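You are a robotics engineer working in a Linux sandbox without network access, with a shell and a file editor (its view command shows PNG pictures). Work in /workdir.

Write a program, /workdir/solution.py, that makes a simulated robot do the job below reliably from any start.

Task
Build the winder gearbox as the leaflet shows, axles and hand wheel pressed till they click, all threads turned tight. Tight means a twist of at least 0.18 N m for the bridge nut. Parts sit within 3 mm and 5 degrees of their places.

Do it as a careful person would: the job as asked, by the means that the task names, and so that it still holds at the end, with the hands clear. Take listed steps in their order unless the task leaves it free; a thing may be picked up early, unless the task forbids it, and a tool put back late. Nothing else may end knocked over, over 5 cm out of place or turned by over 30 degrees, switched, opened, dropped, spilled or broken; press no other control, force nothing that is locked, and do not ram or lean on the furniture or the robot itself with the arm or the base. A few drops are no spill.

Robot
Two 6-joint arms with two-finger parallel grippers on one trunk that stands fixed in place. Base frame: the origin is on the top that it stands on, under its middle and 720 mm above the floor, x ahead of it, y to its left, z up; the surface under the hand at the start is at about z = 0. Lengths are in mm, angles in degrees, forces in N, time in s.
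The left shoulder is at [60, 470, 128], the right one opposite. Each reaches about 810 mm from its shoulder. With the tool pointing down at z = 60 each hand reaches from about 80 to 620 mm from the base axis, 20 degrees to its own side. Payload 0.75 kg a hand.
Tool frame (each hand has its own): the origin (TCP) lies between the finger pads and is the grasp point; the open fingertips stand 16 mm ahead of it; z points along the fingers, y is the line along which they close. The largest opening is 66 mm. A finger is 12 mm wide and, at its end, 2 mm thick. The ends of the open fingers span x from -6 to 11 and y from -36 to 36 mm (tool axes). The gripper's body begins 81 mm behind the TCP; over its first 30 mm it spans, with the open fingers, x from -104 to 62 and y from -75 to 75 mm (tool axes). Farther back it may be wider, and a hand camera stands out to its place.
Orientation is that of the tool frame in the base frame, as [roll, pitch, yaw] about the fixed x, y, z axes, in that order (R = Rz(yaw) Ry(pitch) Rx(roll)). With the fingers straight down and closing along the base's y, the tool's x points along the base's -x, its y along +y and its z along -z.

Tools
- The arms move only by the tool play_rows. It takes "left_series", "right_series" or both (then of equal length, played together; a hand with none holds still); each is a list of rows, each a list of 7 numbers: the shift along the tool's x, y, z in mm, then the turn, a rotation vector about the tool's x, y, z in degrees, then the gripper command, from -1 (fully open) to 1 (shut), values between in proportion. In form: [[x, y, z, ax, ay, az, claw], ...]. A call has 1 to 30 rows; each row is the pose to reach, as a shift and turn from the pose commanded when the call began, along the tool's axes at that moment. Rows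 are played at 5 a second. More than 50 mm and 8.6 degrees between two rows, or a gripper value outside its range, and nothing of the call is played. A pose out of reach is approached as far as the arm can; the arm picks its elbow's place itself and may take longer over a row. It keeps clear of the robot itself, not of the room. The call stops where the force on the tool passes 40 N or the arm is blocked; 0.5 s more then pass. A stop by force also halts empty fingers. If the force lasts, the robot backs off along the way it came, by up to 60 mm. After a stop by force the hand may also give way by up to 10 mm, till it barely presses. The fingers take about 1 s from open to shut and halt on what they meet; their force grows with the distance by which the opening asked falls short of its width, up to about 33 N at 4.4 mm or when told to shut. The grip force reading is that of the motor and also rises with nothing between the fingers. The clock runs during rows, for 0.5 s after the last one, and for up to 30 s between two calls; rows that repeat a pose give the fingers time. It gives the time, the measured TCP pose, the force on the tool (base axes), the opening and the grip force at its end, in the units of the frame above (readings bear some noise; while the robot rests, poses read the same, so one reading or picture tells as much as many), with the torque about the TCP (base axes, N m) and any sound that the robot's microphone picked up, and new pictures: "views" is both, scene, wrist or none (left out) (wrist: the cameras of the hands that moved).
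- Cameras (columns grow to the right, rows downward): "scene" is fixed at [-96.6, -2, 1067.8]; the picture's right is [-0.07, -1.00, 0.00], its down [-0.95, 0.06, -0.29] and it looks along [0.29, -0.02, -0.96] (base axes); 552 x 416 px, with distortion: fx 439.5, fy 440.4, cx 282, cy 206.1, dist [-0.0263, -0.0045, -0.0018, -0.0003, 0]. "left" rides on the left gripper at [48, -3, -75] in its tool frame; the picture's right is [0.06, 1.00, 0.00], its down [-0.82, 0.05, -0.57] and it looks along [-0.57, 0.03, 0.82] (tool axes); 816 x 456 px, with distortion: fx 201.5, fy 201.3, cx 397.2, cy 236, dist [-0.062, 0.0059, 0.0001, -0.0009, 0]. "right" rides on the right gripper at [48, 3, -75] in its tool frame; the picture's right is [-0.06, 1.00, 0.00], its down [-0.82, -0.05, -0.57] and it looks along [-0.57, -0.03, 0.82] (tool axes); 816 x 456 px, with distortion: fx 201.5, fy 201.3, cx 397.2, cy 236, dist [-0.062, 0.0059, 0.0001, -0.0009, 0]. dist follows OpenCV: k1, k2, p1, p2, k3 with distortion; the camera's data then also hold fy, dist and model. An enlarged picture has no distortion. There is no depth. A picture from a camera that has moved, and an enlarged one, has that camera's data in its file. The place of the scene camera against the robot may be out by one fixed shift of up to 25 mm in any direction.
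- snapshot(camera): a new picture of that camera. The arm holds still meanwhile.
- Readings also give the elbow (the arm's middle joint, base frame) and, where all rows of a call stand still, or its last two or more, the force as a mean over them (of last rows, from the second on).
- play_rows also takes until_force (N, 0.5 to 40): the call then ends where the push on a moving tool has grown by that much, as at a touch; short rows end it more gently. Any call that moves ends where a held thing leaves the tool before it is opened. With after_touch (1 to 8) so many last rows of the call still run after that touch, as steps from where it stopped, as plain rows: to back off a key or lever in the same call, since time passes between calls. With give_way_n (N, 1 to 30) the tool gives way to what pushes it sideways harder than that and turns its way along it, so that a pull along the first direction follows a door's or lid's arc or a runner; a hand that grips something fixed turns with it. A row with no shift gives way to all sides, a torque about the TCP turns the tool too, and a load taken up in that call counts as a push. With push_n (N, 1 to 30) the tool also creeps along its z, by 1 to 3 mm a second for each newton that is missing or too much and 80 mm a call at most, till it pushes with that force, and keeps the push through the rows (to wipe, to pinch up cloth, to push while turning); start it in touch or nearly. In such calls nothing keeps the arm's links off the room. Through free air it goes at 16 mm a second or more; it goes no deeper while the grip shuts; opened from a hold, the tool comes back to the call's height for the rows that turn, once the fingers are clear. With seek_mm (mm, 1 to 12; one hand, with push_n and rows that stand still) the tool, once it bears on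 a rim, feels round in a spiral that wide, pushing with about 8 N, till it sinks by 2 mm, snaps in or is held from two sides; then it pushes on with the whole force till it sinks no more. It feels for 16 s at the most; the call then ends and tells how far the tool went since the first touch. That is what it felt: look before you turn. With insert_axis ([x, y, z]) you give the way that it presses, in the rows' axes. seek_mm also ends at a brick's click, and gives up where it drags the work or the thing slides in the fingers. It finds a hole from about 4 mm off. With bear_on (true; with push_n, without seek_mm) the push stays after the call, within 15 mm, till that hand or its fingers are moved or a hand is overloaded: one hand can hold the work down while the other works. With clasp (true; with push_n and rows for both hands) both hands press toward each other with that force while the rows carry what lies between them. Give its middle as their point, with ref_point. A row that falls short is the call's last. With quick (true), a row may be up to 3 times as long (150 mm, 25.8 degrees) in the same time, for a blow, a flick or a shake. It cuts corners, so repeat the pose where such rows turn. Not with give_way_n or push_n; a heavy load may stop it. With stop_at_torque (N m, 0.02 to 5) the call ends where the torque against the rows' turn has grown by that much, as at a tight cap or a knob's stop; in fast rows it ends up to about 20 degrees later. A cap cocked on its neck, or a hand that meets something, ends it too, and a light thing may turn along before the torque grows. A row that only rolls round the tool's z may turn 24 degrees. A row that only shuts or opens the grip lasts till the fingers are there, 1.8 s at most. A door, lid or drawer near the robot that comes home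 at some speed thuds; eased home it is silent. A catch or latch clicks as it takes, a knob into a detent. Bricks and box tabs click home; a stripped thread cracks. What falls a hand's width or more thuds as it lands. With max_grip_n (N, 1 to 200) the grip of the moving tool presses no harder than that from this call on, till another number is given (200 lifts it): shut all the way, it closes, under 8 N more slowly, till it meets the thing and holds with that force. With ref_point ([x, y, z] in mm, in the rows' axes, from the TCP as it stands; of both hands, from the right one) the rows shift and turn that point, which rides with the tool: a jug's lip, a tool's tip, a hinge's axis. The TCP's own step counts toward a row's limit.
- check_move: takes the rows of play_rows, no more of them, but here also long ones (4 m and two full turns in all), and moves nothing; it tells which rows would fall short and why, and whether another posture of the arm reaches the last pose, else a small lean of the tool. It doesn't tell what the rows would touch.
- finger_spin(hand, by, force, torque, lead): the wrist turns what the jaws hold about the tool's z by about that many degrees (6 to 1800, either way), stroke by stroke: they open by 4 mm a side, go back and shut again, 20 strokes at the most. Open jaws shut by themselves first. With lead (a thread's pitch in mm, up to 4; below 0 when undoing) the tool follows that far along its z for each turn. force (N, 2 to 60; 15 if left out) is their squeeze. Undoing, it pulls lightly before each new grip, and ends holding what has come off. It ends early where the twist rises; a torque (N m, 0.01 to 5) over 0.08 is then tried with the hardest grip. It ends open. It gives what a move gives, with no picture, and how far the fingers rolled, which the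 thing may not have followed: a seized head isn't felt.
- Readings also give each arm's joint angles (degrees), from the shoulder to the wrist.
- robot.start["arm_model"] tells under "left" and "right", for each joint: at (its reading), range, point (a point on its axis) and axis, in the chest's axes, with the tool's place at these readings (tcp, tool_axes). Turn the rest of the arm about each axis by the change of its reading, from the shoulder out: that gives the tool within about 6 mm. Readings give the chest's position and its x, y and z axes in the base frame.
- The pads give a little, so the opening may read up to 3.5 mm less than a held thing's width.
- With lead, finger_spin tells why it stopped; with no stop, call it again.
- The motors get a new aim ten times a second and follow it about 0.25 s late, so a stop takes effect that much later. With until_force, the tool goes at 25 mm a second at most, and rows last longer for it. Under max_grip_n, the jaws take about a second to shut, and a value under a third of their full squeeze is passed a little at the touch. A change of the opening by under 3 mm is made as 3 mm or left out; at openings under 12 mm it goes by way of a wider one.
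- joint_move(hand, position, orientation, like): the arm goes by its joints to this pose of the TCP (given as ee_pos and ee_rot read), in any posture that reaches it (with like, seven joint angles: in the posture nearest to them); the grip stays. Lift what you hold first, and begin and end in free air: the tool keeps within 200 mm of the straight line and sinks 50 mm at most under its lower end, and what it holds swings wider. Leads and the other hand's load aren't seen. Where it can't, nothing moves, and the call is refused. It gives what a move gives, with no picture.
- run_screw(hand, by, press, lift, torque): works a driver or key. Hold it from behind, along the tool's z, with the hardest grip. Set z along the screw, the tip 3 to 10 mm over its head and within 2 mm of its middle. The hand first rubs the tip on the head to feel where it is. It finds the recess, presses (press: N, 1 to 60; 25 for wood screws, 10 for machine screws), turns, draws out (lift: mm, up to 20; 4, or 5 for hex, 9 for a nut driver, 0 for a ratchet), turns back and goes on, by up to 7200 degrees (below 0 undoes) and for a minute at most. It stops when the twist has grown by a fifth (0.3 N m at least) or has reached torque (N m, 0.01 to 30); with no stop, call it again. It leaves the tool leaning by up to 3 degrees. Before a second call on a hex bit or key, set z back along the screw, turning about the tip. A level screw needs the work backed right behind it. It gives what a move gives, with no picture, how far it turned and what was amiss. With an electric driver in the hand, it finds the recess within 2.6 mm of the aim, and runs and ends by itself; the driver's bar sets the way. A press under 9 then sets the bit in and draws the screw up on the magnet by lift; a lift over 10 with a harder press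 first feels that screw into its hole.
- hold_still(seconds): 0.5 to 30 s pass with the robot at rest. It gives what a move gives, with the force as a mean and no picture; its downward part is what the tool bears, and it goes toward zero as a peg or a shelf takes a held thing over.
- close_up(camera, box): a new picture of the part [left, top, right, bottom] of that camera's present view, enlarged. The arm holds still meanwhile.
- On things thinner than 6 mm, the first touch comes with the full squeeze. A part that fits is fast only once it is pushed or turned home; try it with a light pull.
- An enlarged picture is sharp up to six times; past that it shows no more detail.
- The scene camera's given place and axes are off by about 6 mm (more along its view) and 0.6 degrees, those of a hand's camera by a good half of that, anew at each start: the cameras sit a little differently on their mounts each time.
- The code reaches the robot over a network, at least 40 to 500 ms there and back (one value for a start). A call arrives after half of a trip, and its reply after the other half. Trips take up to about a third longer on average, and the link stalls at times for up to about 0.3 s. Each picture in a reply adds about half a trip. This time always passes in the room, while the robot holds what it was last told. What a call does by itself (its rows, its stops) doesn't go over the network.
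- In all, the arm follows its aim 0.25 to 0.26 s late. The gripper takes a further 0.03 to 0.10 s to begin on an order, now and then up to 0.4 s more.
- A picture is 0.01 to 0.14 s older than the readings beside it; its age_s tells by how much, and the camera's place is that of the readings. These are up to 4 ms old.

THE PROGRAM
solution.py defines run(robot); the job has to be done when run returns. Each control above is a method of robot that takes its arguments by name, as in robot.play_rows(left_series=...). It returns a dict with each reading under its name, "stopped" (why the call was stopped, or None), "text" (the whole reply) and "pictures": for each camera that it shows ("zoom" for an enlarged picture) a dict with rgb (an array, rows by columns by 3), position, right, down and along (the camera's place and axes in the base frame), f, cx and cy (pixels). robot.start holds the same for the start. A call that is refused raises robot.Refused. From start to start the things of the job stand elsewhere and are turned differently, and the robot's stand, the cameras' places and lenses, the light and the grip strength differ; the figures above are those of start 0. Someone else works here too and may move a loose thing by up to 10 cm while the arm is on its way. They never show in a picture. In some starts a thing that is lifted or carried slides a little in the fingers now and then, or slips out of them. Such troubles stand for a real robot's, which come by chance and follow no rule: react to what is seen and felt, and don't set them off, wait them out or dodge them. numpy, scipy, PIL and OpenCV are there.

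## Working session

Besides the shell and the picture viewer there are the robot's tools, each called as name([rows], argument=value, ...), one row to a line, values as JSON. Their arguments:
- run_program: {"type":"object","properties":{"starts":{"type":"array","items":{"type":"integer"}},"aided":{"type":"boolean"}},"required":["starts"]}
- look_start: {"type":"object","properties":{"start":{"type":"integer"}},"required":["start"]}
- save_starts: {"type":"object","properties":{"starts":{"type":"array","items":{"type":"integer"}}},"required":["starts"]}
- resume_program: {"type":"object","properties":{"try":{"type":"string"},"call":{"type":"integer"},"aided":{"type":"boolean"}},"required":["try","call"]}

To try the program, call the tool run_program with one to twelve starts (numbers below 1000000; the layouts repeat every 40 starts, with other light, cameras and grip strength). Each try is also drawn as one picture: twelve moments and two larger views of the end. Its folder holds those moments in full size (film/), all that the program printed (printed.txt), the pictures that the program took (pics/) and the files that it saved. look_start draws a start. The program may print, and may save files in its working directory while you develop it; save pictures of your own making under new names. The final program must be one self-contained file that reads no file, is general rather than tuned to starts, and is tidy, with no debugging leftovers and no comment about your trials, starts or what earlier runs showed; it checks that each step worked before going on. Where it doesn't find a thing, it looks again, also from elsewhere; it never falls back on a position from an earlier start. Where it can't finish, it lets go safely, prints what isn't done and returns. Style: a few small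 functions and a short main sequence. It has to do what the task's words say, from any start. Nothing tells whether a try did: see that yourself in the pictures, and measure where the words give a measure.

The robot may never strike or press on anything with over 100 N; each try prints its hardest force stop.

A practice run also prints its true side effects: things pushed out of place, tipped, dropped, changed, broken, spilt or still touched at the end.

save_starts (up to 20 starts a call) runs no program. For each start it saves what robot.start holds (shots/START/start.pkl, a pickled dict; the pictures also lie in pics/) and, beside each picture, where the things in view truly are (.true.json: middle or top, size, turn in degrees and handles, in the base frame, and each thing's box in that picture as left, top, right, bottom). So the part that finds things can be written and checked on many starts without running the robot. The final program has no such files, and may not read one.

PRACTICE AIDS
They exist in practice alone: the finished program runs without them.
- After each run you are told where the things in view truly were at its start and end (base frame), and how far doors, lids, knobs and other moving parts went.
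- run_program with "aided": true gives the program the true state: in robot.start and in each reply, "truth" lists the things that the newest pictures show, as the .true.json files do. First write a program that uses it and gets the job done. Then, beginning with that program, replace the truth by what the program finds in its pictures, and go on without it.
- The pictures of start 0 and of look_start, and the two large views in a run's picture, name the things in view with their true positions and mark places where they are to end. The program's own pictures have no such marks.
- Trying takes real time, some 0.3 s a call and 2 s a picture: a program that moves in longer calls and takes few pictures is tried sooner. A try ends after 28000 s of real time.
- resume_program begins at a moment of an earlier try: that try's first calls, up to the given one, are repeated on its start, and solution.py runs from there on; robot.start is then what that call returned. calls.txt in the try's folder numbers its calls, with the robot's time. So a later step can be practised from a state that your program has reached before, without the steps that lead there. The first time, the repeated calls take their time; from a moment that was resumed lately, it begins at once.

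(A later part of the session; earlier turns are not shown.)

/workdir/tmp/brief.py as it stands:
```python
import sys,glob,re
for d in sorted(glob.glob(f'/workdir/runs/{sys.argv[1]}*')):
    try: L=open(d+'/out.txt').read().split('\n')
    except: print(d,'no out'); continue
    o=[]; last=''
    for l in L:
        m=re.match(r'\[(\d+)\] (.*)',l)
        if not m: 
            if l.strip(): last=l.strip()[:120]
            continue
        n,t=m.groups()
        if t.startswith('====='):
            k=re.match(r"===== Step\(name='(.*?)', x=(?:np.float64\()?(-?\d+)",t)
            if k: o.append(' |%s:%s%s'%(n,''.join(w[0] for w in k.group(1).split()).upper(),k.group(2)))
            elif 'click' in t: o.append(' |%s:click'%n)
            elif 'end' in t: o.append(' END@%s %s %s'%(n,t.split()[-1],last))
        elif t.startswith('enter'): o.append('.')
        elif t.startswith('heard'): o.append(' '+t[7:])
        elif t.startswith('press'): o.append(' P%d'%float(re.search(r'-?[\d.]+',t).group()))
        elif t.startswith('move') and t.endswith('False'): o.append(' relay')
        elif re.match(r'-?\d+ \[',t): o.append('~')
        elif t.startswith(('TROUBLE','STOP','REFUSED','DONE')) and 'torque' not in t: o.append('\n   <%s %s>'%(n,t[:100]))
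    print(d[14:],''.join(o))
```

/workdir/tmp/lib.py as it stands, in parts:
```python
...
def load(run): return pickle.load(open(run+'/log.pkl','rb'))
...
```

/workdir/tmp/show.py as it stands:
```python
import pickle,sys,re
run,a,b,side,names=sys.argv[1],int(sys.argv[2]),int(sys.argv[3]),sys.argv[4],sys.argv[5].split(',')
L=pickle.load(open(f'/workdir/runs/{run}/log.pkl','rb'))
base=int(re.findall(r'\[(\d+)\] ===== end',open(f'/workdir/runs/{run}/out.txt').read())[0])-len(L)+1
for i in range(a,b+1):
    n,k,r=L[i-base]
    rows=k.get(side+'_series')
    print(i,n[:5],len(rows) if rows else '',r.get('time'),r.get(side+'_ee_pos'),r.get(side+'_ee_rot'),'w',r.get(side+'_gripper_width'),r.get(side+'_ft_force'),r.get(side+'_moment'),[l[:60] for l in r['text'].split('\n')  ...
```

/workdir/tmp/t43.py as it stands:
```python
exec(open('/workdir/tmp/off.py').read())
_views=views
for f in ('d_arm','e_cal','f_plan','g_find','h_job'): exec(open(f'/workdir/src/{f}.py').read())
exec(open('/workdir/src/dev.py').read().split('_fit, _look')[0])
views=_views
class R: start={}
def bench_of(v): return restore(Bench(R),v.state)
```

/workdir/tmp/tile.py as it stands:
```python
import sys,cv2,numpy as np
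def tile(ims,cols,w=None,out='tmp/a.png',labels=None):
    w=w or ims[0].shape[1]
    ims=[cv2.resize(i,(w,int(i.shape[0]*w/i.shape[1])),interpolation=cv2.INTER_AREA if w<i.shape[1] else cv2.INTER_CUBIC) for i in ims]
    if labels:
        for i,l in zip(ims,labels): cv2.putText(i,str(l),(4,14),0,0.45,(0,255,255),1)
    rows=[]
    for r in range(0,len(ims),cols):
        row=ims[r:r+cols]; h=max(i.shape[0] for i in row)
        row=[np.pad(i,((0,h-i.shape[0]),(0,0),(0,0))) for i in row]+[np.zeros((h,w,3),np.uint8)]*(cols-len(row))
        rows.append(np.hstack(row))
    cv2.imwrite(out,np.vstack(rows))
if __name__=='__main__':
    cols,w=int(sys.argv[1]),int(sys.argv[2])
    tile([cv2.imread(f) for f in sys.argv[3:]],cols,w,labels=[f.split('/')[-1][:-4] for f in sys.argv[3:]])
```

```bash
cd /workdir && python3 - <<'EOF'
import pickle,numpy as np,glob,re
np.set_printoptions(suppress=True,precision=1,linewidth=200)
for run in sorted(glob.glob('runs/0[5-8]*/log.pkl')):
    try: L=pickle.load(open(run,'rb'))
    except Exception as e: continue
    for i,(n,k,r) in enumerate(L):
        if 'out of reach' in r.get('text',''):
            side='left' if 'left_series' in k else 'right'
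            print(run[5:-8],i,side,r[side+'_ee_pos'],r[side+'_ee_rot'],r[side+'_joint angles'],[l[:300] for l in r['text'].split('\n') if 'reach' in l])
L=pickle.load(open('runs/083_start12/log.pkl','rb'))
print(L[0][2]['arm_model'])
for i in range(494,500): print(i,L[i][2].get('left_joint angles'),L[i][2].get('left_ee_pos'))
EOF
```

```text
083_start12 498 left [126.0, 361.8, 70.0] [-178.6, -16.0, 120.5] [57.3, -24.3, 0.0, 147.5, 0.8, 72.9, -2.4] ["left hand out of reach, approached as far as the arm can: row 1 (row 1: the arm would meet the robot's body; short by 4.0 mm and 0.0 degrees)"]
083_start12 531 left [125.0, 360.9, 56.1] [-178.9, -15.8, 120.8] [58.0, -22.2, 0.0, 149.1, 0.8, 68.9, -1.6] ["left hand out of reach, approached as far as the arm can: row 3 (row 3: the arm would meet the robot's body; short by 5.0 mm and 0.0 degrees)"]
083_start12 564 left [125.8, 361.3, 55.0] [-178.7, -16.0, 120.5] [57.6, -21.9, 0.0, 149.1, 0.8, 68.7, -2.2] ["left hand out of reach, approached as far as the arm can: row 5 (row 5: the arm would meet the robot's body; short by 3.0 mm and 0.0 degrees)"]
083_start12 595 left [124.8, 361.8, 96.5] [-178.7, -15.3, 120.9] [57.6, -28.6, 0.0, 144.4, 0.9, 79.5, -1.6] ["left hand out of reach, approached as far as the arm can: row 2 (row 2: the arm would meet the robot's body; short by 8.0 mm and 0.0 degrees)"]
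083_start12 626 left [125.5, 361.6, 85.5] [-178.8, -15.3, 120.9] [57.7, -27.1, 0.0, 145.8, 0.8, 76.6, -1.6] ["left hand out of reach, approached as far as the arm can: row 3 (row 3: the arm would meet the robot's body; short by 13.0 mm and 0.0 degrees)"]
083_start12 657 left [125.4, 361.8, 82.8] [-178.6, -15.2, 120.8] [57.4, -26.9, 0.0, 146.2, 0.9, 75.9, -2.0] ["left hand out of reach, approached as far as the arm can: row 3 (row 3: the arm would meet the robot's body; short by 11.0 mm and 0.0 degrees)"]
083_start12 688 left [127.1, 360.3, 78.6] [-178.7, -23.4, 120.6] [57.6, -18.6, 0.0, 143.0, 0.6, 79.1, -1.8] ["left hand out of reach, approached as far as the arm can: row 3 (row 3: the arm would meet the robot's body; short by 10.0 mm and 0.0 degrees)"]
083_start16 648 left [31.1, 108.9, 118.2] [-179.7, 0.7, 65.2] [94.3, 3.8, 0.0, 106.7, 0.5, 69.0, -20.8] ["left hand out of reach, approached as far as the arm can: row 28 (row 28: the arm would meet the robot's body; short by 5.0 mm and 1.0 degrees)"]
{'left': {'at': [49.76, 4.99, 0.0, 76.02, 0.02, 100.15, 49.5], 'range': [[-175.0, 175.0], [-104.0, 70.0], [0.0, 0.0], [2.0, 178.0], [-175.0, 175.0], [-105.0, 126.0], [-175.0, 175.0]], 'point': [[60.0, 470.0, -48.0], [60.0, 470.0, 0.0], [60.0, 470.0, 0.0], [115.2, 404.8, 293.7], [242.8, 254.0, 325.0], [306.6, 178.6, 340.6], [305.2, 180.2, 235.9]], 'axis': [[0.0, 0.0, -1.0], [0.7634, 0.646, 0.0], [0.0, 0.0, 0.0], [0.7634, 0.646, 0.0], [-0.638, 0.754, -0.1563], [0.7634, 0.6459, -0.0004], [0.0133, -0.0152, 0.9998]], 'slides': [False, False, False, False, False, False, False], 'tcp': [304.0, 181.6, 140.9], 'tool_axes': [[-0.9999, 0.0037, 0.0126], [0.0039, 0.9999, 0.0151], [-0.0125, 0.0152, -0.9998]]}, 'right': {'at': [-0.3, -3.45, 0.0, 87.78, 0.04, 96.91, -0.35], 'range': [[-175.0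, 175.0], [-104.0, 70.0], [0.0, 0.0], [2.0, 178.0], [-175.0, 175.0], [-105.0, 126.0], [-175.0, 175.0]], 'point': [[60.0, -470.0, -48.0], [60.0, -470.0, 0.0], [60.0, -470.0, 0.0], [101.4, -470.2, 303.1], [300.4, -471.3, 322.8], [399.9, -471.8, 332.7], [397.7, -471.7, 228.0]], 'axis': [[0.0, 0.0, 1.0], [0.0052, 1.0, 0.0], [0.0, 0.0, 0.0], [0.0052, 1.0, 0.0], [0.9951, -0.0052, 0.0987], [0.0052, 1.0, 0.0007], [-0.0216, 0.0008, -0.9998]], 'slides': [False, False, False, False, False, False, False], 'tcp': [395.7, -471.6, 133.0], 'tool_axes': [[-0.9998, -0.0001, 0.0208], [-0.0001, 1.0, 0.0008], [-0.0208, 0.0008, -0.9998]]}}
494 [58.6, -29.9, 0.0, 140.6, 1.1, 84.1, -1.6] [125.4, 355.6, 118.5]
495 None None
496 [57.3, -24.8, 0.0, 147.3, 0.8, 73.7, -2.4] [125.7, 362.4, 72.4]
497 None None
498 [57.3, -24.3, 0.0, 147.5, 0.8, 72.9, -2.4] [126.0, 361.8, 70.0]
499 [57.3, -24.1, 0.0, 147.5, 0.8, 72.9, -2.4] [126.1, 362.0, 69.1]
```

```bash
cd /workdir && grep -v "centre\|  fit" runs/083_start16/out.txt | sed -n '/^\[8[0-9]\]/,/^\[27[0-9]\]/p' | cut -c1-170 | head -120
```

```text
[82] held 0.62 0.62 [ 0.01  0.06 -0.  ] [-0.04 -0.02 -0.03]
[82]   bed 0.94
[92] enter [ 0.13  0.01  8.09 -0.54  0.04] F [-4.1, 11.9, 3.3] w 4.50
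[93] coax [ 0.44  0.44  5.81 -0.33 -0.03] F [0.1, -1.7, 4.0] w 4.50
[94] down [ 0.42  0.45  1.24  0.22 -0.18] F [1.5, -3.0, 3.7] w 4.50
[95]   bear 4.35 [ 0.01  0.12 -0.06 -0.03  0.04  0.02] [-4.0, 9.7, 5.1] [-0.2, -0.03, -0.03] [-0.51  0.87 25.36]
[96]   bear 6.10 [-0.    0.03 -0.03  0.    0.   -0.01] [-2.8, 8.1, 8.0] [-0.18, 0.01, -0.04] [-0.51  0.77 25.26]
[97]   bear 8.53 [ 0.    0.03  0.    0.03 -0.13 -0.02] [1.6, -3.7, 10.9] [0.07, 0.08, 0.02] [-0.29  0.45 25.16]
[98] heard: snap
[98]   bear 10.96 [-0.01  0.12 -0.07  0.12  0.07 -0.09] [-0.7, 2.8, 11.0] [-0.05, 0.01, 0.02] [-0.08  0.59 24.26]
[98] click True 10.96 [-0.7, 2.8, 11.0] [-0.08  0.59 24.26]
[102]   bed 0.86
[102] seated 1.57
[102] ===== Step(name='axle', x=36.35, z=6.0, entry=16.0) t 217.50
[102] move axle [406.86 308.68   6.  ] 4.15 left (24, 135, 120) True
[108] gripped 4.70 [-1.44 -2.38 24.97]
[110] ===== held t 232.40
[113] held 0.29 0.27 [ 0.05  0.02 -0.02] [-0.08  0.01  0.  ]
[113]   bed 0.94
[120] enter [ 0.29 -0.61  8.91 -0.58 -0.19] F [-4.1, 10.6, 3.8] w 4.50
[121] coax [ 1.67  0.78  9.18 -0.13 -0.73] F [2.6, -6.6, 7.5] w 4.50
[123] held 0.36 0.31 [-0.03 -0.01  0.01] [ 0.09  0.32 -0.03]
[123]   bed 0.93
[127] enter [ 0.25 -0.01  8.81 -0.61 -0.37] F [-4.7, 9.7, 4.6] w 4.50
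[128] coax [ 1.75  1.42  8.76 -0.24 -0.71] F [1.1, -3.7, 7.0] w 4.50
[130] held 0.39 0.39 [ 0.15  0.02 -0.06] [-0.04  0.03 -0.01]
[130]   bed 0.92
[134] enter [-0.79 -0.66  8.93  0.04 -0.21] F [-3.1, 9.2, 7.4] w 4.50
[135] coax [ 1.17  0.65  8.89  0.41 -0.69] F [1.6, -4.8, 7.6] w 4.50
[136] coax [ 2.32  1.47  8.85  0.77 -1.03] F [2.5, -2.7, 7.0] w 4.50
[138] held 0.41 0.42 [-0.04 -0.02  0.02] [-0.45 -0.02  0.02]
[138]   bed 0.92
[148] enter [ 0.58 -0.1   8.42 -0.41  0.02] F [-4.1, 9.7, 4.0] w 4.50
[149] coax [ 2.44  1.43  8.29  0.04 -0.53] F [1.6, -3.6, 7.5] w 4.50
[150] coax [ 4.24  2.82  8.06  0.49 -1.07] F [2.3, -2.6, 6.8] w 4.50
[152] coax [ 4.31  2.94  8.06  0.49 -1.07] F [-0.8, 1.7, 10.4] w 4.50
[153] coax [ 5.82  4.45  7.75  1.   -1.55] F [1.6, -3.2, 6.8] w 4.50
[155] held 0.41 0.33 [-0.14  0.03  0.08] [-0.56 -0.45 -0.01]
[155]   bed 0.88
[160] enter [-1.59 -0.05  6.83 -0.72  0.02] F [-2.1, 5.1, 5.7] w 4.50
[161] coax [ 0.07  1.42  6.31 -0.28 -0.52] F [2.8, -4.0, 6.7] w 4.50
[162] down [ 2.08  3.44  5.52  0.63 -0.87] F [1.9, -2.7, 7.5] w 4.50
[164] again [ 2.55  3.9   3.93  0.7  -0.94] F [2.3, -1.6, 7.5] w 4.50
[165]   bear 7.58 [-0.02  0.11 -0.04  0.04 -0.17 -0.05] [-1.8, 2.9, 7.4] [-0.08, -0.01, 0.02] [-1.84  3.05 23.85]
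[166]   bear 9.47 [ 0.    0.06 -0.06 -0.    0.    0.  ] [1.5, -5.3, 9.5] [0.2, 0.12, 0.03] [-1.74  2.85 23.65]
[167]   bear 11.79 [-0.01  0.02  0.1   0.06 -0.32 -0.05] [2.7, -3.4, 12.5] [0.04, 0.05, 0.02] [-1.51  2.4  23.26]
[168]   bear 14.35 [ 0.06  0.12  0.05 -0.05 -0.37  0.18] [5.9, -11.9, 13.9] [0.28, 0.17, 0.03] [-0.78  1.84 22.37]
[169]   bear 16.18 [-0.02  0.99  0.6   0.07  0.84 -0.1 ] [2.5, -5.1, 11.0] [0.18, 0.05, 0.03] [-4.11  9.26  7.65]
[173]   bed 0.75
[173] seated 0.29
[173] ===== click t 320.40
[173] press axle 36.35 right 240
[177]   bed 0.67
[177] leaning [5.2 7.6 0. ]
[188]   bear 3.48 [-0.02  0.28 -0.03 -0.01 -0.15 -0.01] [-2.3, -0.5, 3.3] [-0.16, -0.01, -0.02] [ 6.36  8.09 -0.06]
[188] click False 3.48 [-2.3, -0.5, 3.3] [ 6.36  8.09 -0.06]
[190]   bear 3.21 [ 0.03  0.35 -0.02 -0.03  0.17  0.03] [-2.9, -4.3, 1.4] [-0.16, 0.02, -0.07] [-1.22 -0.91 -2.71]
[191]   bear 3.22 [-0.    0.29 -0.03 -0.   -0.26  0.01] [-1.8, -2.5, 1.7] [0.01, -0.06, 0.01] [-0.8 -0.2 -5.1]
[192]   bear 3.77 [-0.05  0.32  0.2  -0.13 -0.13 -0.03] [-2.4, -3.6, 1.1] [0.06, -0.11, 0.04] [-0.42 -1.41 -8.85]
[192] pushed [ 0.9  -0.37  8.92]
[194] press axle 36.35 right 240
[196]   bed 0.67
[196] leaning [8.  3.6 0. ]
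[201]   bear 3.63 [-0.    0.33 -0.05 -0.02 -0.08  0.  ] [-0.9, -0.1, 3.2] [-0.12, 0.04, -0.04] [ 8.43  3.89 -0.89]
[201] click False 3.63 [-0.9, -0.1, 3.2] [ 8.43  3.89 -0.89]
[203]   bear 3.21 [-0.02  0.17 -0.02 -0.02  0.05 -0.02] [-1.8, -2.4, 2.7] [0.03, -0.12, -0.05] [-0.08 -0.62 -1.94]
[204]   bear 4.87 [-0.01  0.16  0.4  -0.01 -0.46 -0.  ] [0.3, 0.4, 2.5] [-0.13, -0.02, -0.03] [-0.17 -1.04 -5.35]
[205]   bear 6.59 [ 0.03  0.48  0.03 -0.04  0.18  0.04] [0.9, 1.8, 3.1] [-0.06, 0.04, -0.03] [-0.97 -2.21 -9.61]
[205] pushed [ 1.86 -0.5   9.72]
[207] press axle 36.35 right 240
[209]   bed 0.69
[209] leaning [4.4 7.2 0. ]
[214]   bear 3.76 [ 0.01  0.26  0.25 -0.01 -0.3   0.03] [1.0, 1.9, 3.0] [-0.11, 0.0, -0.01] [ 4.33  6.78 -1.99]
[214] click False 3.76 [1.0, 1.9, 3.0] [ 4.33  6.78 -1.99]
[216]   bear 3.21 [ 0.01  0.23  0.08 -0.01 -0.21  0.02] [1.4, 0.8, 2.9] [-0.16, 0.0, -0.02] [ 0.54 -0.56 -4.2 ]
[217]   bear 4.30 [ 0.04  0.65  0.18 -0.07  0.37  0.05] [-5.3, -9.6, -0.1] [0.11, -0.07, 0.0] [ -1.03  -3.16 -10.51]
[217] pushed [ 2.57 -0.69 10.7 ]
[219] press axle 36.35 right 240
[221]   bed 0.67
[221] leaning [2.8 7.2 0. ]
[233]   bear 5.54 [-0.03  0.75  0.07  0.03  0.28 -0.04] [-4.2, -8.0, -0.3] [0.12, -0.04, -0.04] [ 2.63  3.36 -3.1 ]
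[233] click False 5.54 [-4.2, -8.0, -0.3] [ 2.63  3.36 -3.1 ]
[238]   bear 3.21 [-0.03  0.12  0.17  0.   -0.38 -0.01] [0.6, 1.3, 2.9] [-0.12, 0.0, 0.01] [ 0.43  0.74 -4.67]
[239]   bear 5.36 [ 0.03  0.55 -0.05 -0.05  0.4   0.02] [-2.1, -3.1, 2.5] [-0.02, 0.02, -0.06] [-0.49 -0.89 -9.05]
[240]   bear 3.48 [ 0.01  0.04  0.24  0.01 -0.47  0.03] [1.1, 0.2, 3.8] [-0.06, 0.06, -0.05] [ -0.36  -0.33 -10.63]
[241]   bear 6.36 [-0.04  0.53 -0.03  0.05  0.2  -0.05] [0.6, 1.3, 2.9] [-0.07, 0.07, -0.02] [ -0.86  -1.49 -14.98]
[241] pushed [ 0.66  0.16 15.06]
[243] press axle 72.70 right 240
[245]   bed 0.74
[245] leaning [0.4 0.  0. ]
[257]   bear 5.51 [-0.02  0.47 -0.01  0.04  0.14 -0.03] [-4.1, -5.3, 3.9] [0.13, -0.01, 0.0] [ 0.68 -0.5  -0.4 ]
[258]   bear 4.31 [ 0.04 -0.    0.01 -0.09 -0.11  0.06] [-2.2, -2.6, 7.5] [-0.08, 0.14, -0.03] [ 0.91 -0.19 -0.4 ]
[259]   bear 7.78 [-0.01 -0.04  0.06  0.01 -0.12 -0.01] [0.3, 1.1, 12.1] [-0.11, 0.14, -0.05] [ 1.03 -0.07 -0.39]
[260]   bear 11.60 [-0.01  0.06 -0.09 -0.01  0.13 -0.01] [0.9, 2.1, 14.4] [-0.05, 0.19, -0.01] [ 1.11 -0.19 -0.4 ]
[261]   bear 14.45 [ 0.    0.02 -0.05 -0.01  0.13  0.  ] [-2.9, -4.1, 16.2] [0.15, 0.01, -0.04] [ 0.99 -0.41 -0.31]
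[262]   bear 17.70 [ 0.    0.04 -0.07  0.    0.03  0.  ] [-1.8, -2.2, 21.2] [0.05, 0.07, -0.02] [ 1.09 -0.21 -0.31]
[263]   bear 20.72 [-0.01  0.   -0.03 -0.    0.02 -0.01] [0.0, 0.3, 25.5] [0.09, 0.15, -0.01] [ 1.2  -0.21 -0.21]
[264]   bear 24.11 [0. 0. 0. 0. 0. 0.] [0.8, -0.5, 27.7] [-0.03, 0.06, -0.02] [ 1.2  -0.21 -0.21]
[265]   bear 27.54 [0. 0. 0. 0. 0. 0.] [1.3, 1.7, 32.2] [0.08, 0.09, -0.08] [ 1.2  -0.21 -0.21]
[265] click False 27.54 [1.3, 1.7, 32.2] [ 1.2  -0.21 -0.21]
[265] pushed [-0.41 -1.14  0.21]
[267] TROUBLE loose
[267] ===== Step(name='axle', x=0.0, z=6.0, entry=16.0) t 444.40
[267] move axle [408.06 194.69   6.  ] 3.17 left (-8, 45, 225) True
[275] gripped 4.50 [-1.02 -0.07 26.49]
```

```bash
cd /workdir && python3 tmp/show.py 083_start16 100 135 left axle | cut -c1-420; cat tmp/t110.py
```

```text
100 play_ 3 215.1 [292.7, -79.6, 46.9] [-179.1, 24.5, 121.1] w 16.6 [1.6, -2.2, -0.3] [0.13, 0.08, -0.05]  [('r axle', [295.0, -83.0, 38.0], 0), ('r axle', [405.0, 303.0, 38.0], 0), ('r axle', [405.0, 265.0, 38.0], 0), ('r axle', [405.0, 227.0, 38.0], 0)]
101 play_ 9 217.5 [292.4, -80.5, 124.2] [-179.3, 24.2, 120.8] w 16.6 [0.5, -0.5, -6.1] [-0.1, -0.07, 0.05]  [('r axle', [295.0, -83.0, 38.0], 0), ('r axle', [405.0, 303.0, 38.0], 0), ('r axle', [405.0, 265.0, 38.0], 0), ('r axle', [405.0, 227.0, 38.0], 0)]
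102 close  None None None w None None None  [('r axle', [295.0, -83.0, 38.0], 0), ('r axle', [405.0, 303.0, 38.0], 0), ('r axle', [405.0, 265.0, 38.0], 0), ('r axle', [405.0, 227.0, 38.0], 0)]
103 play_ 20 223.8 [406.1, 302.4, 117.7] [-178.9, 24.4, 136.6] w 16.6 [9.2, -4.2, -0.4] [-0.05, -0.05, 0.12]  [('r axle', [295.0, -83.0, 38.0], 0), ('r axle', [405.0, 303.0, 38.0], 0), ('r axle', [405.0, 265.0, 38.0], 0), ('r axle', [405.0, 227.0, 38.0], 0)]
104 close  None None None w None None None  [('r axle', [295.0, -83.0, 38.0], 0), ('r axle', [405.0, 303.0, 38.0], 0), ('r axle', [405.0, 265.0, 38.0], 0), ('r axle', [405.0, 227.0, 38.0], 0)]
105 play_ 6 225.9 [412.6, 295.2, 95.0] [-179.0, 24.4, 136.5] w 16.6 [1.6, 0.4, 4.7] [0.05, 0.18, 0.04]  [('r axle', [295.0, -83.0, 38.0], 0), ('r axle', [405.0, 303.0, 38.0], 0), ('r axle', [405.0, 265.0, 38.0], 0), ('r axle', [405.0, 227.0, 38.0], 0)]
106 close  None None None w None None None  [('r axle', [295.0, -83.0, 38.0], 0), ('r axle', [405.0, 303.0, 38.0], 0), ('r axle', [405.0, 265.0, 38.0], 0), ('r axle', [405.0, 227.0, 38.0], 0)]
107 play_ 8 228.4 [409.5, 299.5, 49.8] [-179.1, 24.6, 136.9] w 16.6 [1.1, -1.2, 5.4] [0.04, 0.19, 0.02]  [('r axle', [295.0, -83.0, 38.0], 0), ('r axle', [405.0, 303.0, 38.0], 0), ('r axle', [405.0, 265.0, 38.0], 0), ('r axle', [405.0, 227.0, 38.0], 0)]
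108 play_ 3 230.0 [407.9, 300.2, 47.4] [-178.8, 23.9, 136.9] w 4.7 [-4.5, 0.2, 0.7] [-0.15, -0.11, 0.14]  [('r axle', [295.0, -83.0, 38.0], 0), ('r axle', [404.0, 303.0, 38.0], 1), ('r axle', [405.0, 265.0, 38.0], 0), ('r axle', [405.0, 227.0, 38.0], 0)]
109 play_ 3 231.2 [408.6, 299.1, 69.6] [-178.7, 24.1, 136.8] w 4.5 [-0.8, -1.2, -6.6] [-0.06, -0.16, -0.06]  [('r axle', [295.0, -83.0, 38.0], 0), ('r axle', [405.0, 302.0, 60.0], 1), ('r axle', [405.0, 265.0, 38.0], 0), ('r axle', [405.0, 227.0, 38.0], 0)]
110 play_ 3 232.4 [410.0, 298.1, 139.2] [-178.9, 24.6, 136.5] w 4.5 [0.2, 0.9, -5.6] [-0.04, -0.11, -0.06]  [('r axle', [295.0, -83.0, 38.0], 0), ('r axle', [407.0, 302.0, 130.0], 2), ('r axle', [405.0, 265.0, 38.0], 0), ('r axle', [405.0, 227.0, 38.0], 0)]
111 play_ 15 236.1 [291.2, -40.0, 140.2] [-178.1, 24.1, 121.3] w 4.5 [-5.7, 12.6, -2.2] [-0.14, -0.04, -0.08]  [('r axle', [295.0, -83.0, 38.0], 0), ('r axle', [290.0, -35.0, 133.0], 1), ('r axle', [405.0, 265.0, 38.0], 0), ('r axle', [405.0, 227.0, 38.0], 0)]
112 play_ 9 238.5 [291.7, -40.5, 86.2] [-178.4, 23.6, 121.6] w 4.5 [1.2, -1.3, 3.7] [0.14, 0.09, -0.02]  [('r axle', [295.0, -83.0, 38.0], 0), ('r axle', [290.0, -36.0, 79.0], 1), ('r axle', [405.0, 265.0, 38.0], 0), ('r axle', [405.0, 227.0, 38.0], 0)]
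113 close  None None None w None None None  [('r axle', [295.0, -83.0, 38.0], 0), ('r axle', [290.0, -36.0, 79.0], 1), ('r axle', [405.0, 265.0, 38.0], 0), ('r axle', [405.0, 227.0, 38.0], 0)]
114 play_ 7 241.1 [291.6, -40.0, 61.9] [-178.4, 23.7, 121.4] w 4.5 [1.3, -1.9, 4.1] [0.19, 0.08, -0.1]  [('r axle', [295.0, -83.0, 38.0], 0), ('r axle', [290.0, -36.0, 54.0], 0), ('r axle', [405.0, 265.0, 38.0], 0), ('r axle', [405.0, 227.0, 38.0], 0)]
115 play_ 2 242.1 [293.0, -41.3, 62.6] [-178.4, 24.2, 121.8] w 4.5 [-0.1, -0.1, -1.0] [-0.05, 0.0, -0.07]  [('r axle', [295.0, -83.0, 38.0], 0), ('r axle', [291.0, -37.0, 55.0], 1), ('r axle', [405.0, 265.0, 38.0], 0), ('r axle', [405.0, 227.0, 38.0], 0)]
116 play_ 2 243.1 [292.6, -41.5, 62.7] [-178.1, 24.2, 122.2] w 4.5 [-1.6, 3.8, -1.2] [0.0, -0.11, -0.13]  [('r axle', [295.0, -83.0, 38.0], 0), ('r axle', [291.0, -37.0, 55.0], 1), ('r axle', [405.0, 265.0, 38.0], 0), ('r axle', [405.0, 227.0, 38.0], 0)]
117 play_ 2 244.1 [290.4, -42.6, 62.8] [-177.3, 24.1, 122.9] w 4.5 [-1.1, 3.9, -1.4] [0.06, -0.05, 0.07]  [('r axle', [295.0, -83.0, 38.0], 0), ('r axle', [289.0, -38.0, 55.0], 1), ('r axle', [405.0, 265.0, 38.0], 0), ('r axle', [405.0, 227.0, 38.0], 0)]
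118 play_ 2 245.2 [292.9, -41.8, 62.9] [-178.2, 24.3, 122.1] w 4.5 [1.3, -2.9, 1.2] [0.13, 0.15, 0.03]  [('r axle', [295.0, -83.0, 38.0], 0), ('r axle', [291.0, -37.0, 55.0], 1), ('r axle', [405.0, 265.0, 38.0], 0), ('r axle', [405.0, 227.0, 38.0], 0)]
119 play_ 2 246.2 [291.8, -42.0, 62.9] [-177.8, 24.1, 122.5] w 4.5 [-0.8, 1.8, -2.4] [-0.13, -0.03, 0.02]  [('r axle', [295.0, -83.0, 38.0], 0), ('r axle', [290.0, -37.0, 55.0], 1), ('r axle', [405.0, 265.0, 38.0], 0), ('r axle', [405.0, 227.0, 38.0], 0)]
120 play_ 8 248.4 [291.3, -41.5, 55.3] [-177.9, 23.5, 122.5] w 4.5 [-4.1, 10.6, 3.8] [-0.09, -0.03, 0.01]  [('r axle', [295.0, -83.0, 38.0], 0), ('r axle', [289.0, -37.0, 48.0], 0), ('r axle', [405.0, 265.0, 38.0], 0), ('r axle', [405.0, 227.0, 38.0], 0)]
121 play_ 4 249.8 [292.1, -42.7, 55.5] [-177.8, 24.2, 122.4] w 4.5 [2.6, -6.6, 7.5] [0.26, 0.14, 0.02]  [('r axle', [295.0, -83.0, 38.0], 0), ('r axle', [290.0, -39.0, 48.0], 2), ('r axle', [405.0, 265.0, 38.0], 0), ('r axle', [405.0, 227.0, 38.0], 0)]
122 play_ 7 251.9 [292.4, -42.3, 85.8] [-178.6, 23.8, 121.3] w 4.5 [0.3, -0.9, -6.2] [-0.15, -0.03, 0.08]  [('r axle', [295.0, -83.0, 38.0], 0), ('r axle', [291.0, -37.0, 78.0], 2), ('r axle', [405.0, 265.0, 38.0], 0), ('r axle', [405.0, 227.0, 38.0], 0)]
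123 close  None None None w None None None  [('r axle', [295.0, -83.0, 38.0], 0), ('r axle', [291.0, -37.0, 78.0], 2), ('r axle', [405.0, 265.0, 38.0], 0), ('r axle', [405.0, 227.0, 38.0], 0)]
124 play_ 7 254.4 [292.3, -40.7, 62.1] [-178.6, 24.0, 121.4] w 4.5 [1.6, -2.2, 3.5] [0.14, 0.07, -0.04]  [('r axle', [295.0, -83.0, 38.0], 0), ('r axle', [291.0, -36.0, 55.0], 2), ('r axle', [405.0, 265.0, 38.0], 0), ('r axle', [405.0, 227.0, 38.0], 0)]
125 play_ 2 255.4 [291.8, -40.6, 61.9] [-178.3, 23.8, 122.1] w 4.5 [-2.1, 3.4, -1.1] [0.03, -0.09, -0.06]  [('r axle', [295.0, -83.0, 38.0], 0), ('r axle', [290.0, -36.0, 54.0], 2), ('r axle', [405.0, 265.0, 38.0], 0), ('r axle', [405.0, 227.0, 38.0], 0)]
126 play_ 2 256.4 [291.4, -42.1, 62.5] [-177.6, 24.2, 122.8] w 4.5 [0.5, -1.1, -0.8] [0.15, 0.08, -0.08]  [('r axle', [295.0, -83.0, 38.0], 0), ('r axle', [290.0, -38.0, 55.0], 2), ('r axle', [405.0, 265.0, 38.0], 0), ('r axle', [405.0, 227.0, 38.0], 0)]
127 play_ 8 258.7 [291.4, -41.7, 55.4] [-177.7, 23.6, 122.7] w 4.5 [-4.7, 9.7, 4.6] [-0.06, -0.03, 0.0]  [('r axle', [295.0, -83.0, 38.0], 0), ('r axle', [289.0, -37.0, 48.0], 2), ('r axle', [405.0, 265.0, 38.0], 0), ('r axle', [405.0, 227.0, 38.0], 0)]
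128 play_ 4 260.1 [292.2, -43.2, 55.3] [-177.7, 24.1, 122.7] w 4.5 [1.1, -3.7, 7.0] [0.29, 0.18, -0.02]  [('r axle', [295.0, -83.0, 38.0], 0), ('r axle', [290.0, -39.0, 48.0], 4), ('r axle', [405.0, 265.0, 38.0], 0), ('r axle', [405.0, 227.0, 38.0], 0)]
129 play_ 7 262.1 [291.6, -41.0, 85.3] [-178.5, 23.9, 121.5] w 4.5 [0.0, -1.3, -6.4] [-0.15, 0.06, 0.12]  [('r axle', [295.0, -83.0, 38.0], 0), ('r axle', [290.0, -36.0, 78.0], 3), ('r axle', [405.0, 265.0, 38.0], 0), ('r axle', [405.0, 227.0, 38.0], 0)]
130 close  None None None w None None None  [('r axle', [295.0, -83.0, 38.0], 0), ('r axle', [290.0, -36.0, 78.0], 3), ('r axle', [405.0, 265.0, 38.0], 0), ('r axle', [405.0, 227.0, 38.0], 0)]
131 play_ 7 264.8 [290.0, -39.1, 60.5] [-178.5, 24.0, 121.6] w 4.5 [1.6, -1.3, 3.4] [0.17, 0.08, -0.08]  [('r axle', [295.0, -83.0, 38.0], 0), ('r axle', [288.0, -35.0, 53.0], 3), ('r axle', [405.0, 265.0, 38.0], 0), ('r axle', [405.0, 227.0, 38.0], 0)]
132 play_ 2 265.8 [290.0, -39.3, 60.6] [-178.5, 24.1, 121.6] w 4.5 [-1.0, 3.4, -0.8] [-0.09, -0.12, 0.03]  [('r axle', [295.0, -83.0, 38.0], 0), ('r axle', [288.0, -35.0, 53.0], 3), ('r axle', [405.0, 265.0, 38.0], 0), ('r axle', [405.0, 227.0, 38.0], 0)]
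133 play_ 2 266.8 [290.5, -40.7, 61.3] [-178.4, 24.5, 121.7] w 4.5 [0.0, -1.7, 0.1] [0.14, 0.03, 0.01]  [('r axle', [295.0, -83.0, 38.0], 0), ('r axle', [289.0, -36.0, 54.0], 3), ('r axle', [405.0, 265.0, 38.0], 0), ('r axle', [405.0, 227.0, 38.0], 0)]
134 play_ 8 269.0 [290.6, -40.3, 55.3] [-178.5, 24.0, 121.6] w 4.5 [-3.1, 9.2, 7.4] [0.12, 0.08, -0.02]  [('r axle', [295.0, -83.0, 38.0], 0), ('r axle', [289.0, -36.0, 48.0], 3), ('r axle', [405.0, 265.0, 38.0], 0), ('r axle', [405.0, 227.0, 38.0], 0)]
135 play_ 4 270.5 [291.2, -42.1, 55.2] [-178.4, 24.6, 121.6] w 4.5 [1.6, -4.8, 7.6] [0.27, 0.16, 0.05]  [('r axle', [295.0, -83.0, 38.0], 0), ('r axle', [289.0, -38.0, 48.0], 6), ('r axle', [405.0, 265.0, 38.0], 0), ('r axle', [405.0, 227.0, 38.0], 0)]
exec(open('/workdir/tmp/t43.py').read())
import sys
P=lambda *a:None
mark=lambda *a,**k:None
files=[]
for spec in sys.argv[1:]:
    run,n=spec.split('@')
    v=[v for v in views(run) if v.n==int(n)][0]
    b=bench_of(v)
    class A:
        def __init__(s,T): s.T=T
    part=[t for t in b.things if isinstance(t.base,Arm)][0]
    part.base=A(v.fingers.T)
    see_held(v,part); see_bed(b,v)
    pts=np.vstack([v.outline(b.family(b.bed),b.things)[::2,:3], v.outline([part])[::2,:3]])
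    im=(255*((v.rgb[...,::-1]-8)/255)**0.7).astype(np.uint8).copy()
    c=v.pixels(part.place); k=4
    x0,y0=int(c[0]-100),int(c[1]-140); x0=max(0,x0); y0=max(0,y0)
    im=cv2.resize(im[y0:y0+200,x0:x0+200],None,fx=k,fy=k,interpolation=cv2.INTER_CUBIC)
    for u in v.pixels(pts): cv2.circle(im,(int((u[0]-x0+0.5)*k),int((u[1]-y0+0.5)*k)),1,(0,0,255),-1)
    f='/tmp/p_%s_%s.png'%(run,n); cv2.imwrite(f,im); files.append(f)
    print(spec,'part in bed',carry(inv(b.bed.T),part.place), 'part', carry(part.T,UP*part.shape.height/2),'bed',b.bed.place,heading(b.bed.T[:3,0]),[(t['name'],t['centre'],t['yaw']) for t in v.truth if 'bed' in t['name'] or t['name']==part.name])
import os; os.system('python3 /workdir/tmp/tile.py 2 800 '+' '.join(files))
```

```bash
cd /workdir && python3 tmp/t110.py 083_start16@113 083_start16@82 | cut -c1-300; ls runs/083_start16/m1[01]*
```

```text
083_start16@113 part in bed [35.22  0.07 45.83] part [301.79 -41.58  77.45] bed [301.27  -6.26  -0.36] -89.31308826761871 [('gearbox bed', [295.0, -10.0, 39.0], -90.0)]
083_start16@82 part in bed [73.48  0.38 46.14] part [302.27 -79.36  77.84] bed [301.12  -6.04  -0.28] -89.37960059385779 [('gearbox bed', [295.0, -10.0, 39.0], -90.0)]
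runs/083_start16/m102_see_bed.jpg
runs/083_start16/m104_locate.jpg
runs/083_start16/m106_locate.jpg
runs/083_start16/m113_held.jpg
runs/083_start16/m113_see_bed.jpg
runs/083_start16/m113_see_held.jpg
```

View /workdir/tmp/a.png

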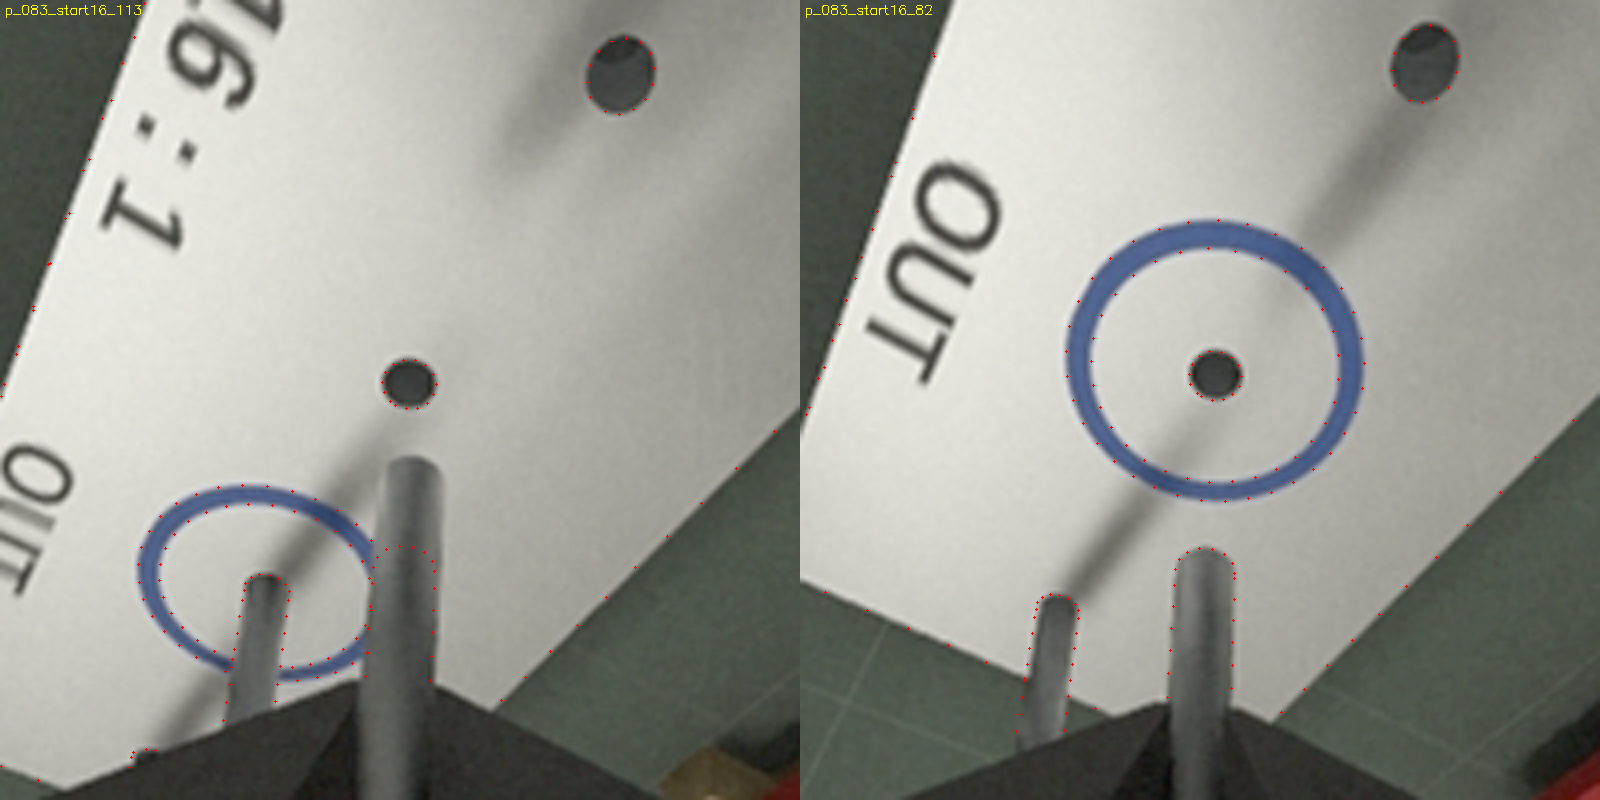

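```bash
cd /workdir && grep "^\[10[3-8]\]" runs/083_start16/out.txt; python3 tmp/tile.py 2 816 runs/083_start16/m104_locate.jpg runs/083_start16/m106_locate.jpg runs/083_start16/m113_held.jpg runs/083_start16/m082_held.jpg
```

```text
[104]   fit locate 114 0.40 [ 0.04  0.3  -0.09 -0.  ]
[106]   fit locate 114 0.44 [-0.02  0.16 -0.   -0.  ]
[108] gripped 4.70 [-1.44 -2.38 24.97]
```

View /workdir/tmp/a.png

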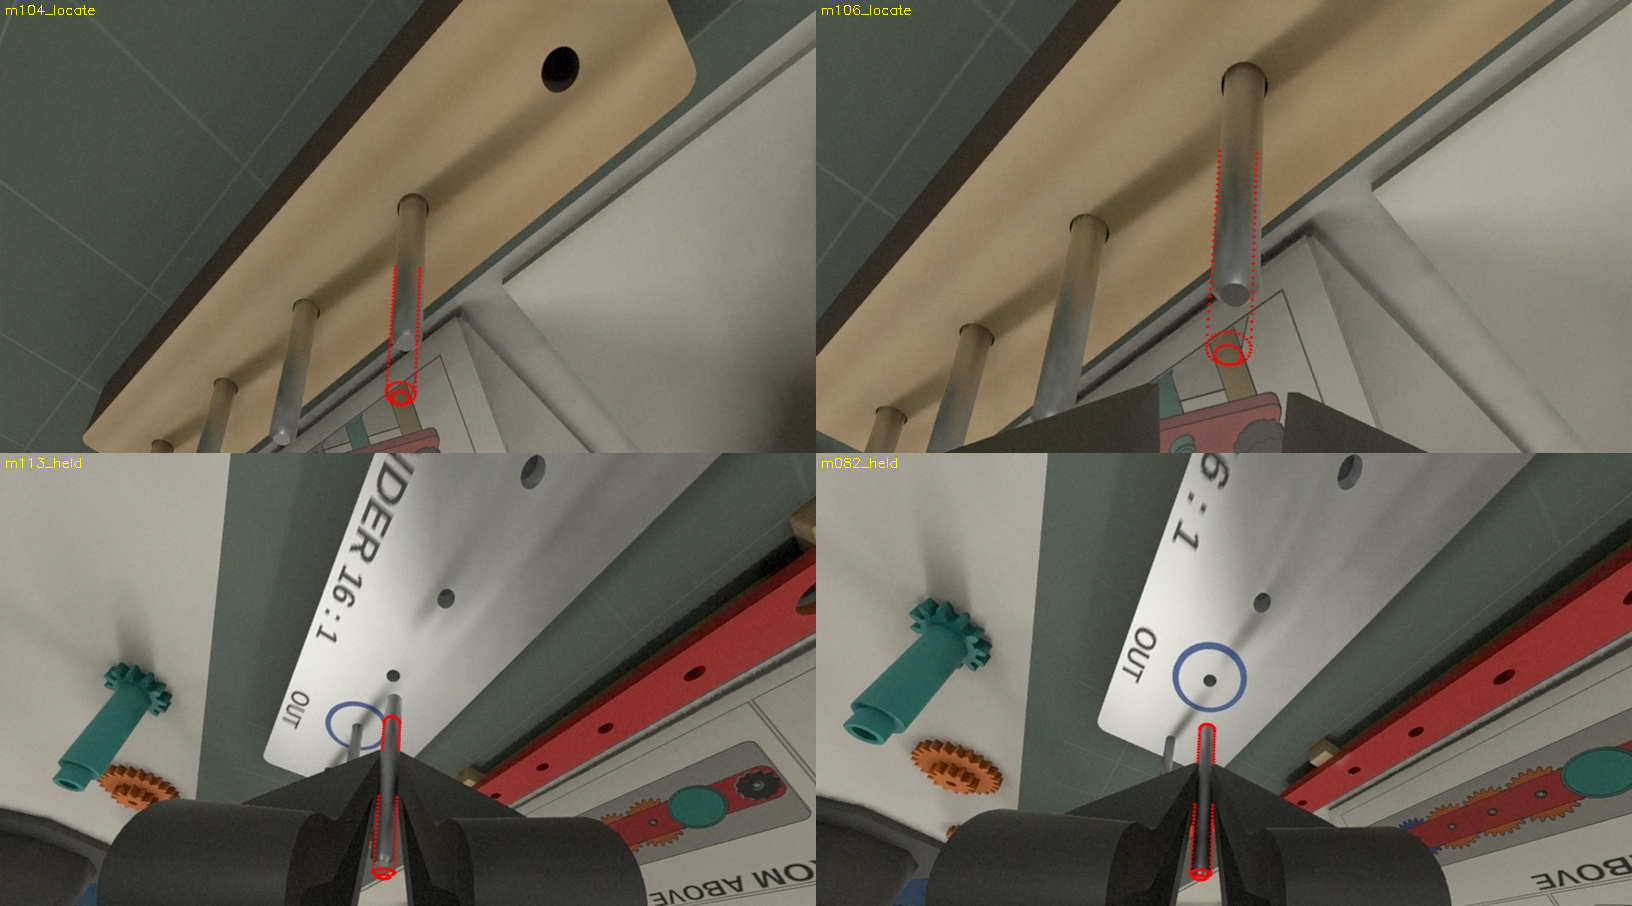

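```bash
cd /workdir && grep -v "centre\|  fit see" runs/083_start18/out.txt | sed -n '/^\[6[0-9]\]/,/^\[13[0-9]\]/p' | cut -c1-170 | head -50; ls runs/083_start18/m0[6-9]*; grep -v "centre\|  fit see" runs/083_start17/out.txt | sed -n '/^\[6[0-9]\]/,/^\[12[0-9]\]/p' | cut -c1-170 | head -40; ls runs/083_start17/m0[6-9]*
```

```text
[61]   fit locate 192 0.58 [-0.03  0.37  0.18  0.  ]
[63]   fit locate 193 0.67 [0.01 0.22 0.3  0.  ]
[63] confirm [198.04 336.87   0.88]
[63] found medium spacer 0.70 [200.25 -78.2    0.  ] 0.00
[67]   fit locate 180 0.45 [-0.3   0.08  0.37  0.  ]
[69]   fit locate 181 0.51 [-0.03 -0.17  0.3   0.  ]
[69] confirm [199.26 -78.62  -0.71]
[69] found short spacer 0.70 [341.42 298.64   0.  ] 0.00
[74]   fit locate 161 0.53 [0.47 0.55 0.32 0.01]
[76]   fit locate 169 0.47 [-0.14  0.06  0.43  0.  ]
[76] confirm [341.07 297.56  -0.82]
[76] ===== Step(name='axle', x=72.7, z=6.0, entry=16.0) t 182.30
[76] move axle [413.68 338.49   6.  ] 4.22 left (24, 135, 120) True
[78]   fit locate 114 0.50 [-0.07  0.3   0.21 -0.02]
[80]   fit locate 114 0.30 [-0.48  0.39  0.34 -0.03]
[82] gripped 4.80 [ 1.96  0.66 26.26]
[84] ===== held t 198.90
[87] held 0.50 0.41 [ 0.07 -0.08 -0.05] [2.27 0.13 0.94]
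[87]   bed 0.89
[97] enter [-0.45 -1.21 10.51  0.11  0.07] F [-2.1, 4.2, 7.0] w 4.80
[98] coax [-0.55 -1.24 10.51  0.11  0.07] F [-2.8, 5.8, 7.3] w 4.80
[99] coax [-1.82 -2.18 10.11 -0.19  0.47] F [-3.0, 3.7, 3.6] w 4.80
[101] held 0.54 0.51 [ 0.06 -0.03 -0.03] [ 1.13 -0.03  0.96]
[101]   bed 0.93
[111] enter [-0.11  0.01  9.    0.21 -0.2 ] F [-3.8, 7.2, 6.5] w 4.80
[112] coax [-0.72 -2.35  9.4  -0.21  0.07] F [2.4, -5.2, 8.3] w 4.80
[114] held 0.58 0.56 [-0.04  0.06  0.02] [-0.03 -0.02 -0.04]
[114]   bed 0.92
[119] enter [ 0.2   0.27  9.4  -0.07 -0.02] F [-2.2, 3.9, 6.7] w 4.80
[120] coax [-1.17 -0.01  9.24 -0.09  0.4 ] F [-1.4, 0.3, 6.3] w 4.80
[121] coax [-2.15 -2.15  8.67 -0.58  0.75] F [-0.5, -0.2, 5.1] w 4.80
[123] held 0.58 0.57 [ 0.02  0.06 -0.01] [-0.04  0.   -0.04]
[123]   bed 0.93
[133] enter [-1.01 -1.96  9.24 -0.07 -0.1 ] F [-2.4, 5.1, 6.7] w 4.80
runs/083_start18/m061_locate.jpg
runs/083_start18/m063_locate.jpg
runs/083_start18/m067_locate.jpg
runs/083_start18/m069_locate.jpg
runs/083_start18/m074_locate.jpg
runs/083_start18/m076_locate.jpg
runs/083_start18/m078_locate.jpg
runs/083_start18/m080_locate.jpg
runs/083_start18/m087_held.jpg
runs/083_start18/m087_see_bed.jpg
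runs/083_start18/m087_see_held.jpg
[61]   fit locate 192 0.54 [ 0.1  -0.17  0.42  0.01]
[63]   fit locate 194 0.60 [ 0.19 -0.23  0.41 -0.01]
[63] confirm [284.88 295.02   1.07]
[63] found medium spacer 0.69 [268.47 238.81   0.  ] 0.00
[65]   fit locate 181 0.51 [ 0.32 -0.01  0.37  0.01]
[67]   fit locate 182 0.58 [0.36 0.4  0.46 0.  ]
[67] confirm [267.88 238.16   1.11]
[67] found short spacer 0.69 [225.78 144.15   0.  ] 0.00
[69]   fit locate 168 0.45 [ 0.21 -0.25  0.45 -0.  ]
[71]   fit locate 170 0.69 [-0.09  0.38  0.44 -0.  ]
[71] confirm [227.56 143.95   0.65]
[71] ===== Step(name='axle', x=-72.7, z=6.0, entry=16.0) t 162.60
[71] move axle [357.67 360.05   6.  ] 0.24 left (0, 120, 120) False
[73]   fit locate 114 0.89 [-0.09  0.61 -0.03 -0.01]
[75]   fit locate 114 0.86 [ 0.35  0.83  0.01 -0.  ]
[77] gripped 4.40 [-1.54 -0.11 26.22]
[82] held 0.61 0.53 [ 0.3  -0.12 -0.  ] [ 0.09 -0.04 -0.97]
[82]   bed 0.90
[84] enter [-0.25 -0.12  5.5  -0.08  0.85] F [-0.5, 5.1, 1.3] w 4.40
[87] move axle [275.66  -2.86   6.19] 0.03 right (0, 240, 240) True
[91]   fit locate 124 0.77 [-0.01  0.67 -0.03 -0.  ]
[93]   fit locate 124 0.84 [ 0.55 -0.32 -0.04  0.  ]
[95] gripped 4.40 [ 0.25  0.31 25.27]
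[97] ===== held t 209.00
[100] held 0.41 0.33 [-0.1   2.99 -0.01] [ 0.79 -0.1  -0.03]
[100]   bed 0.83
[106] enter [ 1.09 -1.09  4.62 -0.44 -1.01] F [-2.1, -1.8, 2.5] w 4.40
[107] down [ 0.41 -0.7  -0.27 -0.12 -0.04] F [2.0, 6.4, 6.9] w 4.40
[108]   bear 3.88 [-0.01  0.01 -0.01  0.    0.   -0.01] [-0.5, -1.2, 8.5] [-0.08, 0.12, -0.02] [-0.23 -0.34 25.25]
[109] heard: snap
[109]   bear 7.69 [-0.03  0.11  0.03  0.1  -0.25 -0.07] [-1.3, -2.8, 8.5] [0.09, 0.02, -0.01] [-0.08  0.2  24.38]
[109] click True 7.69 [-1.3, -2.8, 8.5] [-0.08  0.2  24.38]
[113]   bed 0.72
[113] seated 1.56
[113] ===== Step(name='axle', x=-36.35, z=6.0, entry=16.0) t 229.30
[113] move axle [365.31 322.83   6.  ] 2.68 left (16, 150, 105) True
[117]   fit locate 114 0.73 [ 0.08  0.74 -0.04  0.  ]
[119]   fit locate 114 0.82 [ 0.13 -0.37 -0.   -0.  ]
[121] gripped 4.40 [-1.61 -1.76 25.13]
runs/083_start17/m061_locate.jpg
runs/083_start17/m063_locate.jpg
runs/083_start17/m065_locate.jpg
runs/083_start17/m067_locate.jpg
runs/083_start17/m069_locate.jpg
runs/083_start17/m071_locate.jpg
runs/083_start17/m073_locate.jpg
runs/083_start17/m075_locate.jpg
runs/083_start17/m082_held.jpg
runs/083_start17/m082_see_bed.jpg
runs/083_start17/m082_see_held.jpg
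runs/083_start17/m091_locate.jpg
runs/083_start17/m093_locate.jpg
```

```bash
cd /workdir && R=runs/083_start18; python3 tmp/tile.py 2 816 $R/m078_locate.jpg $R/m080_locate.jpg $R/m087_held.jpg $R/m114_held.jpg; python3 tmp/brief.py 083 | grep -A3 start17 | cut -c1-600
```

```text
083_start17  |71:A-72 relay.. snap |113:A-36. snap |140:A0. snap |166:A36. snap |184:A72.... snap |255:SS0. pop |281:click P0 snap |293:MS36. |315:LS72 pop. |334:click P72 snap |348:IG-72. |374:DG-36. pop. |408:click P-36 snap |425:DG0 pop. |443:click P0 snap |454:DG36. |482:OG72 pop. |500:click P72 snap |510:P-115 relay.. |554:P115. |574:B0. |597:N-115 relay
   <603 TROUBLE the nut is not where it was> |628:N-115 relay. |732:N115. |810:HW-72 |847:click P-72 snap
   <869 DONE> END@869 1575.40 
083_start18  |76:A72..........
```

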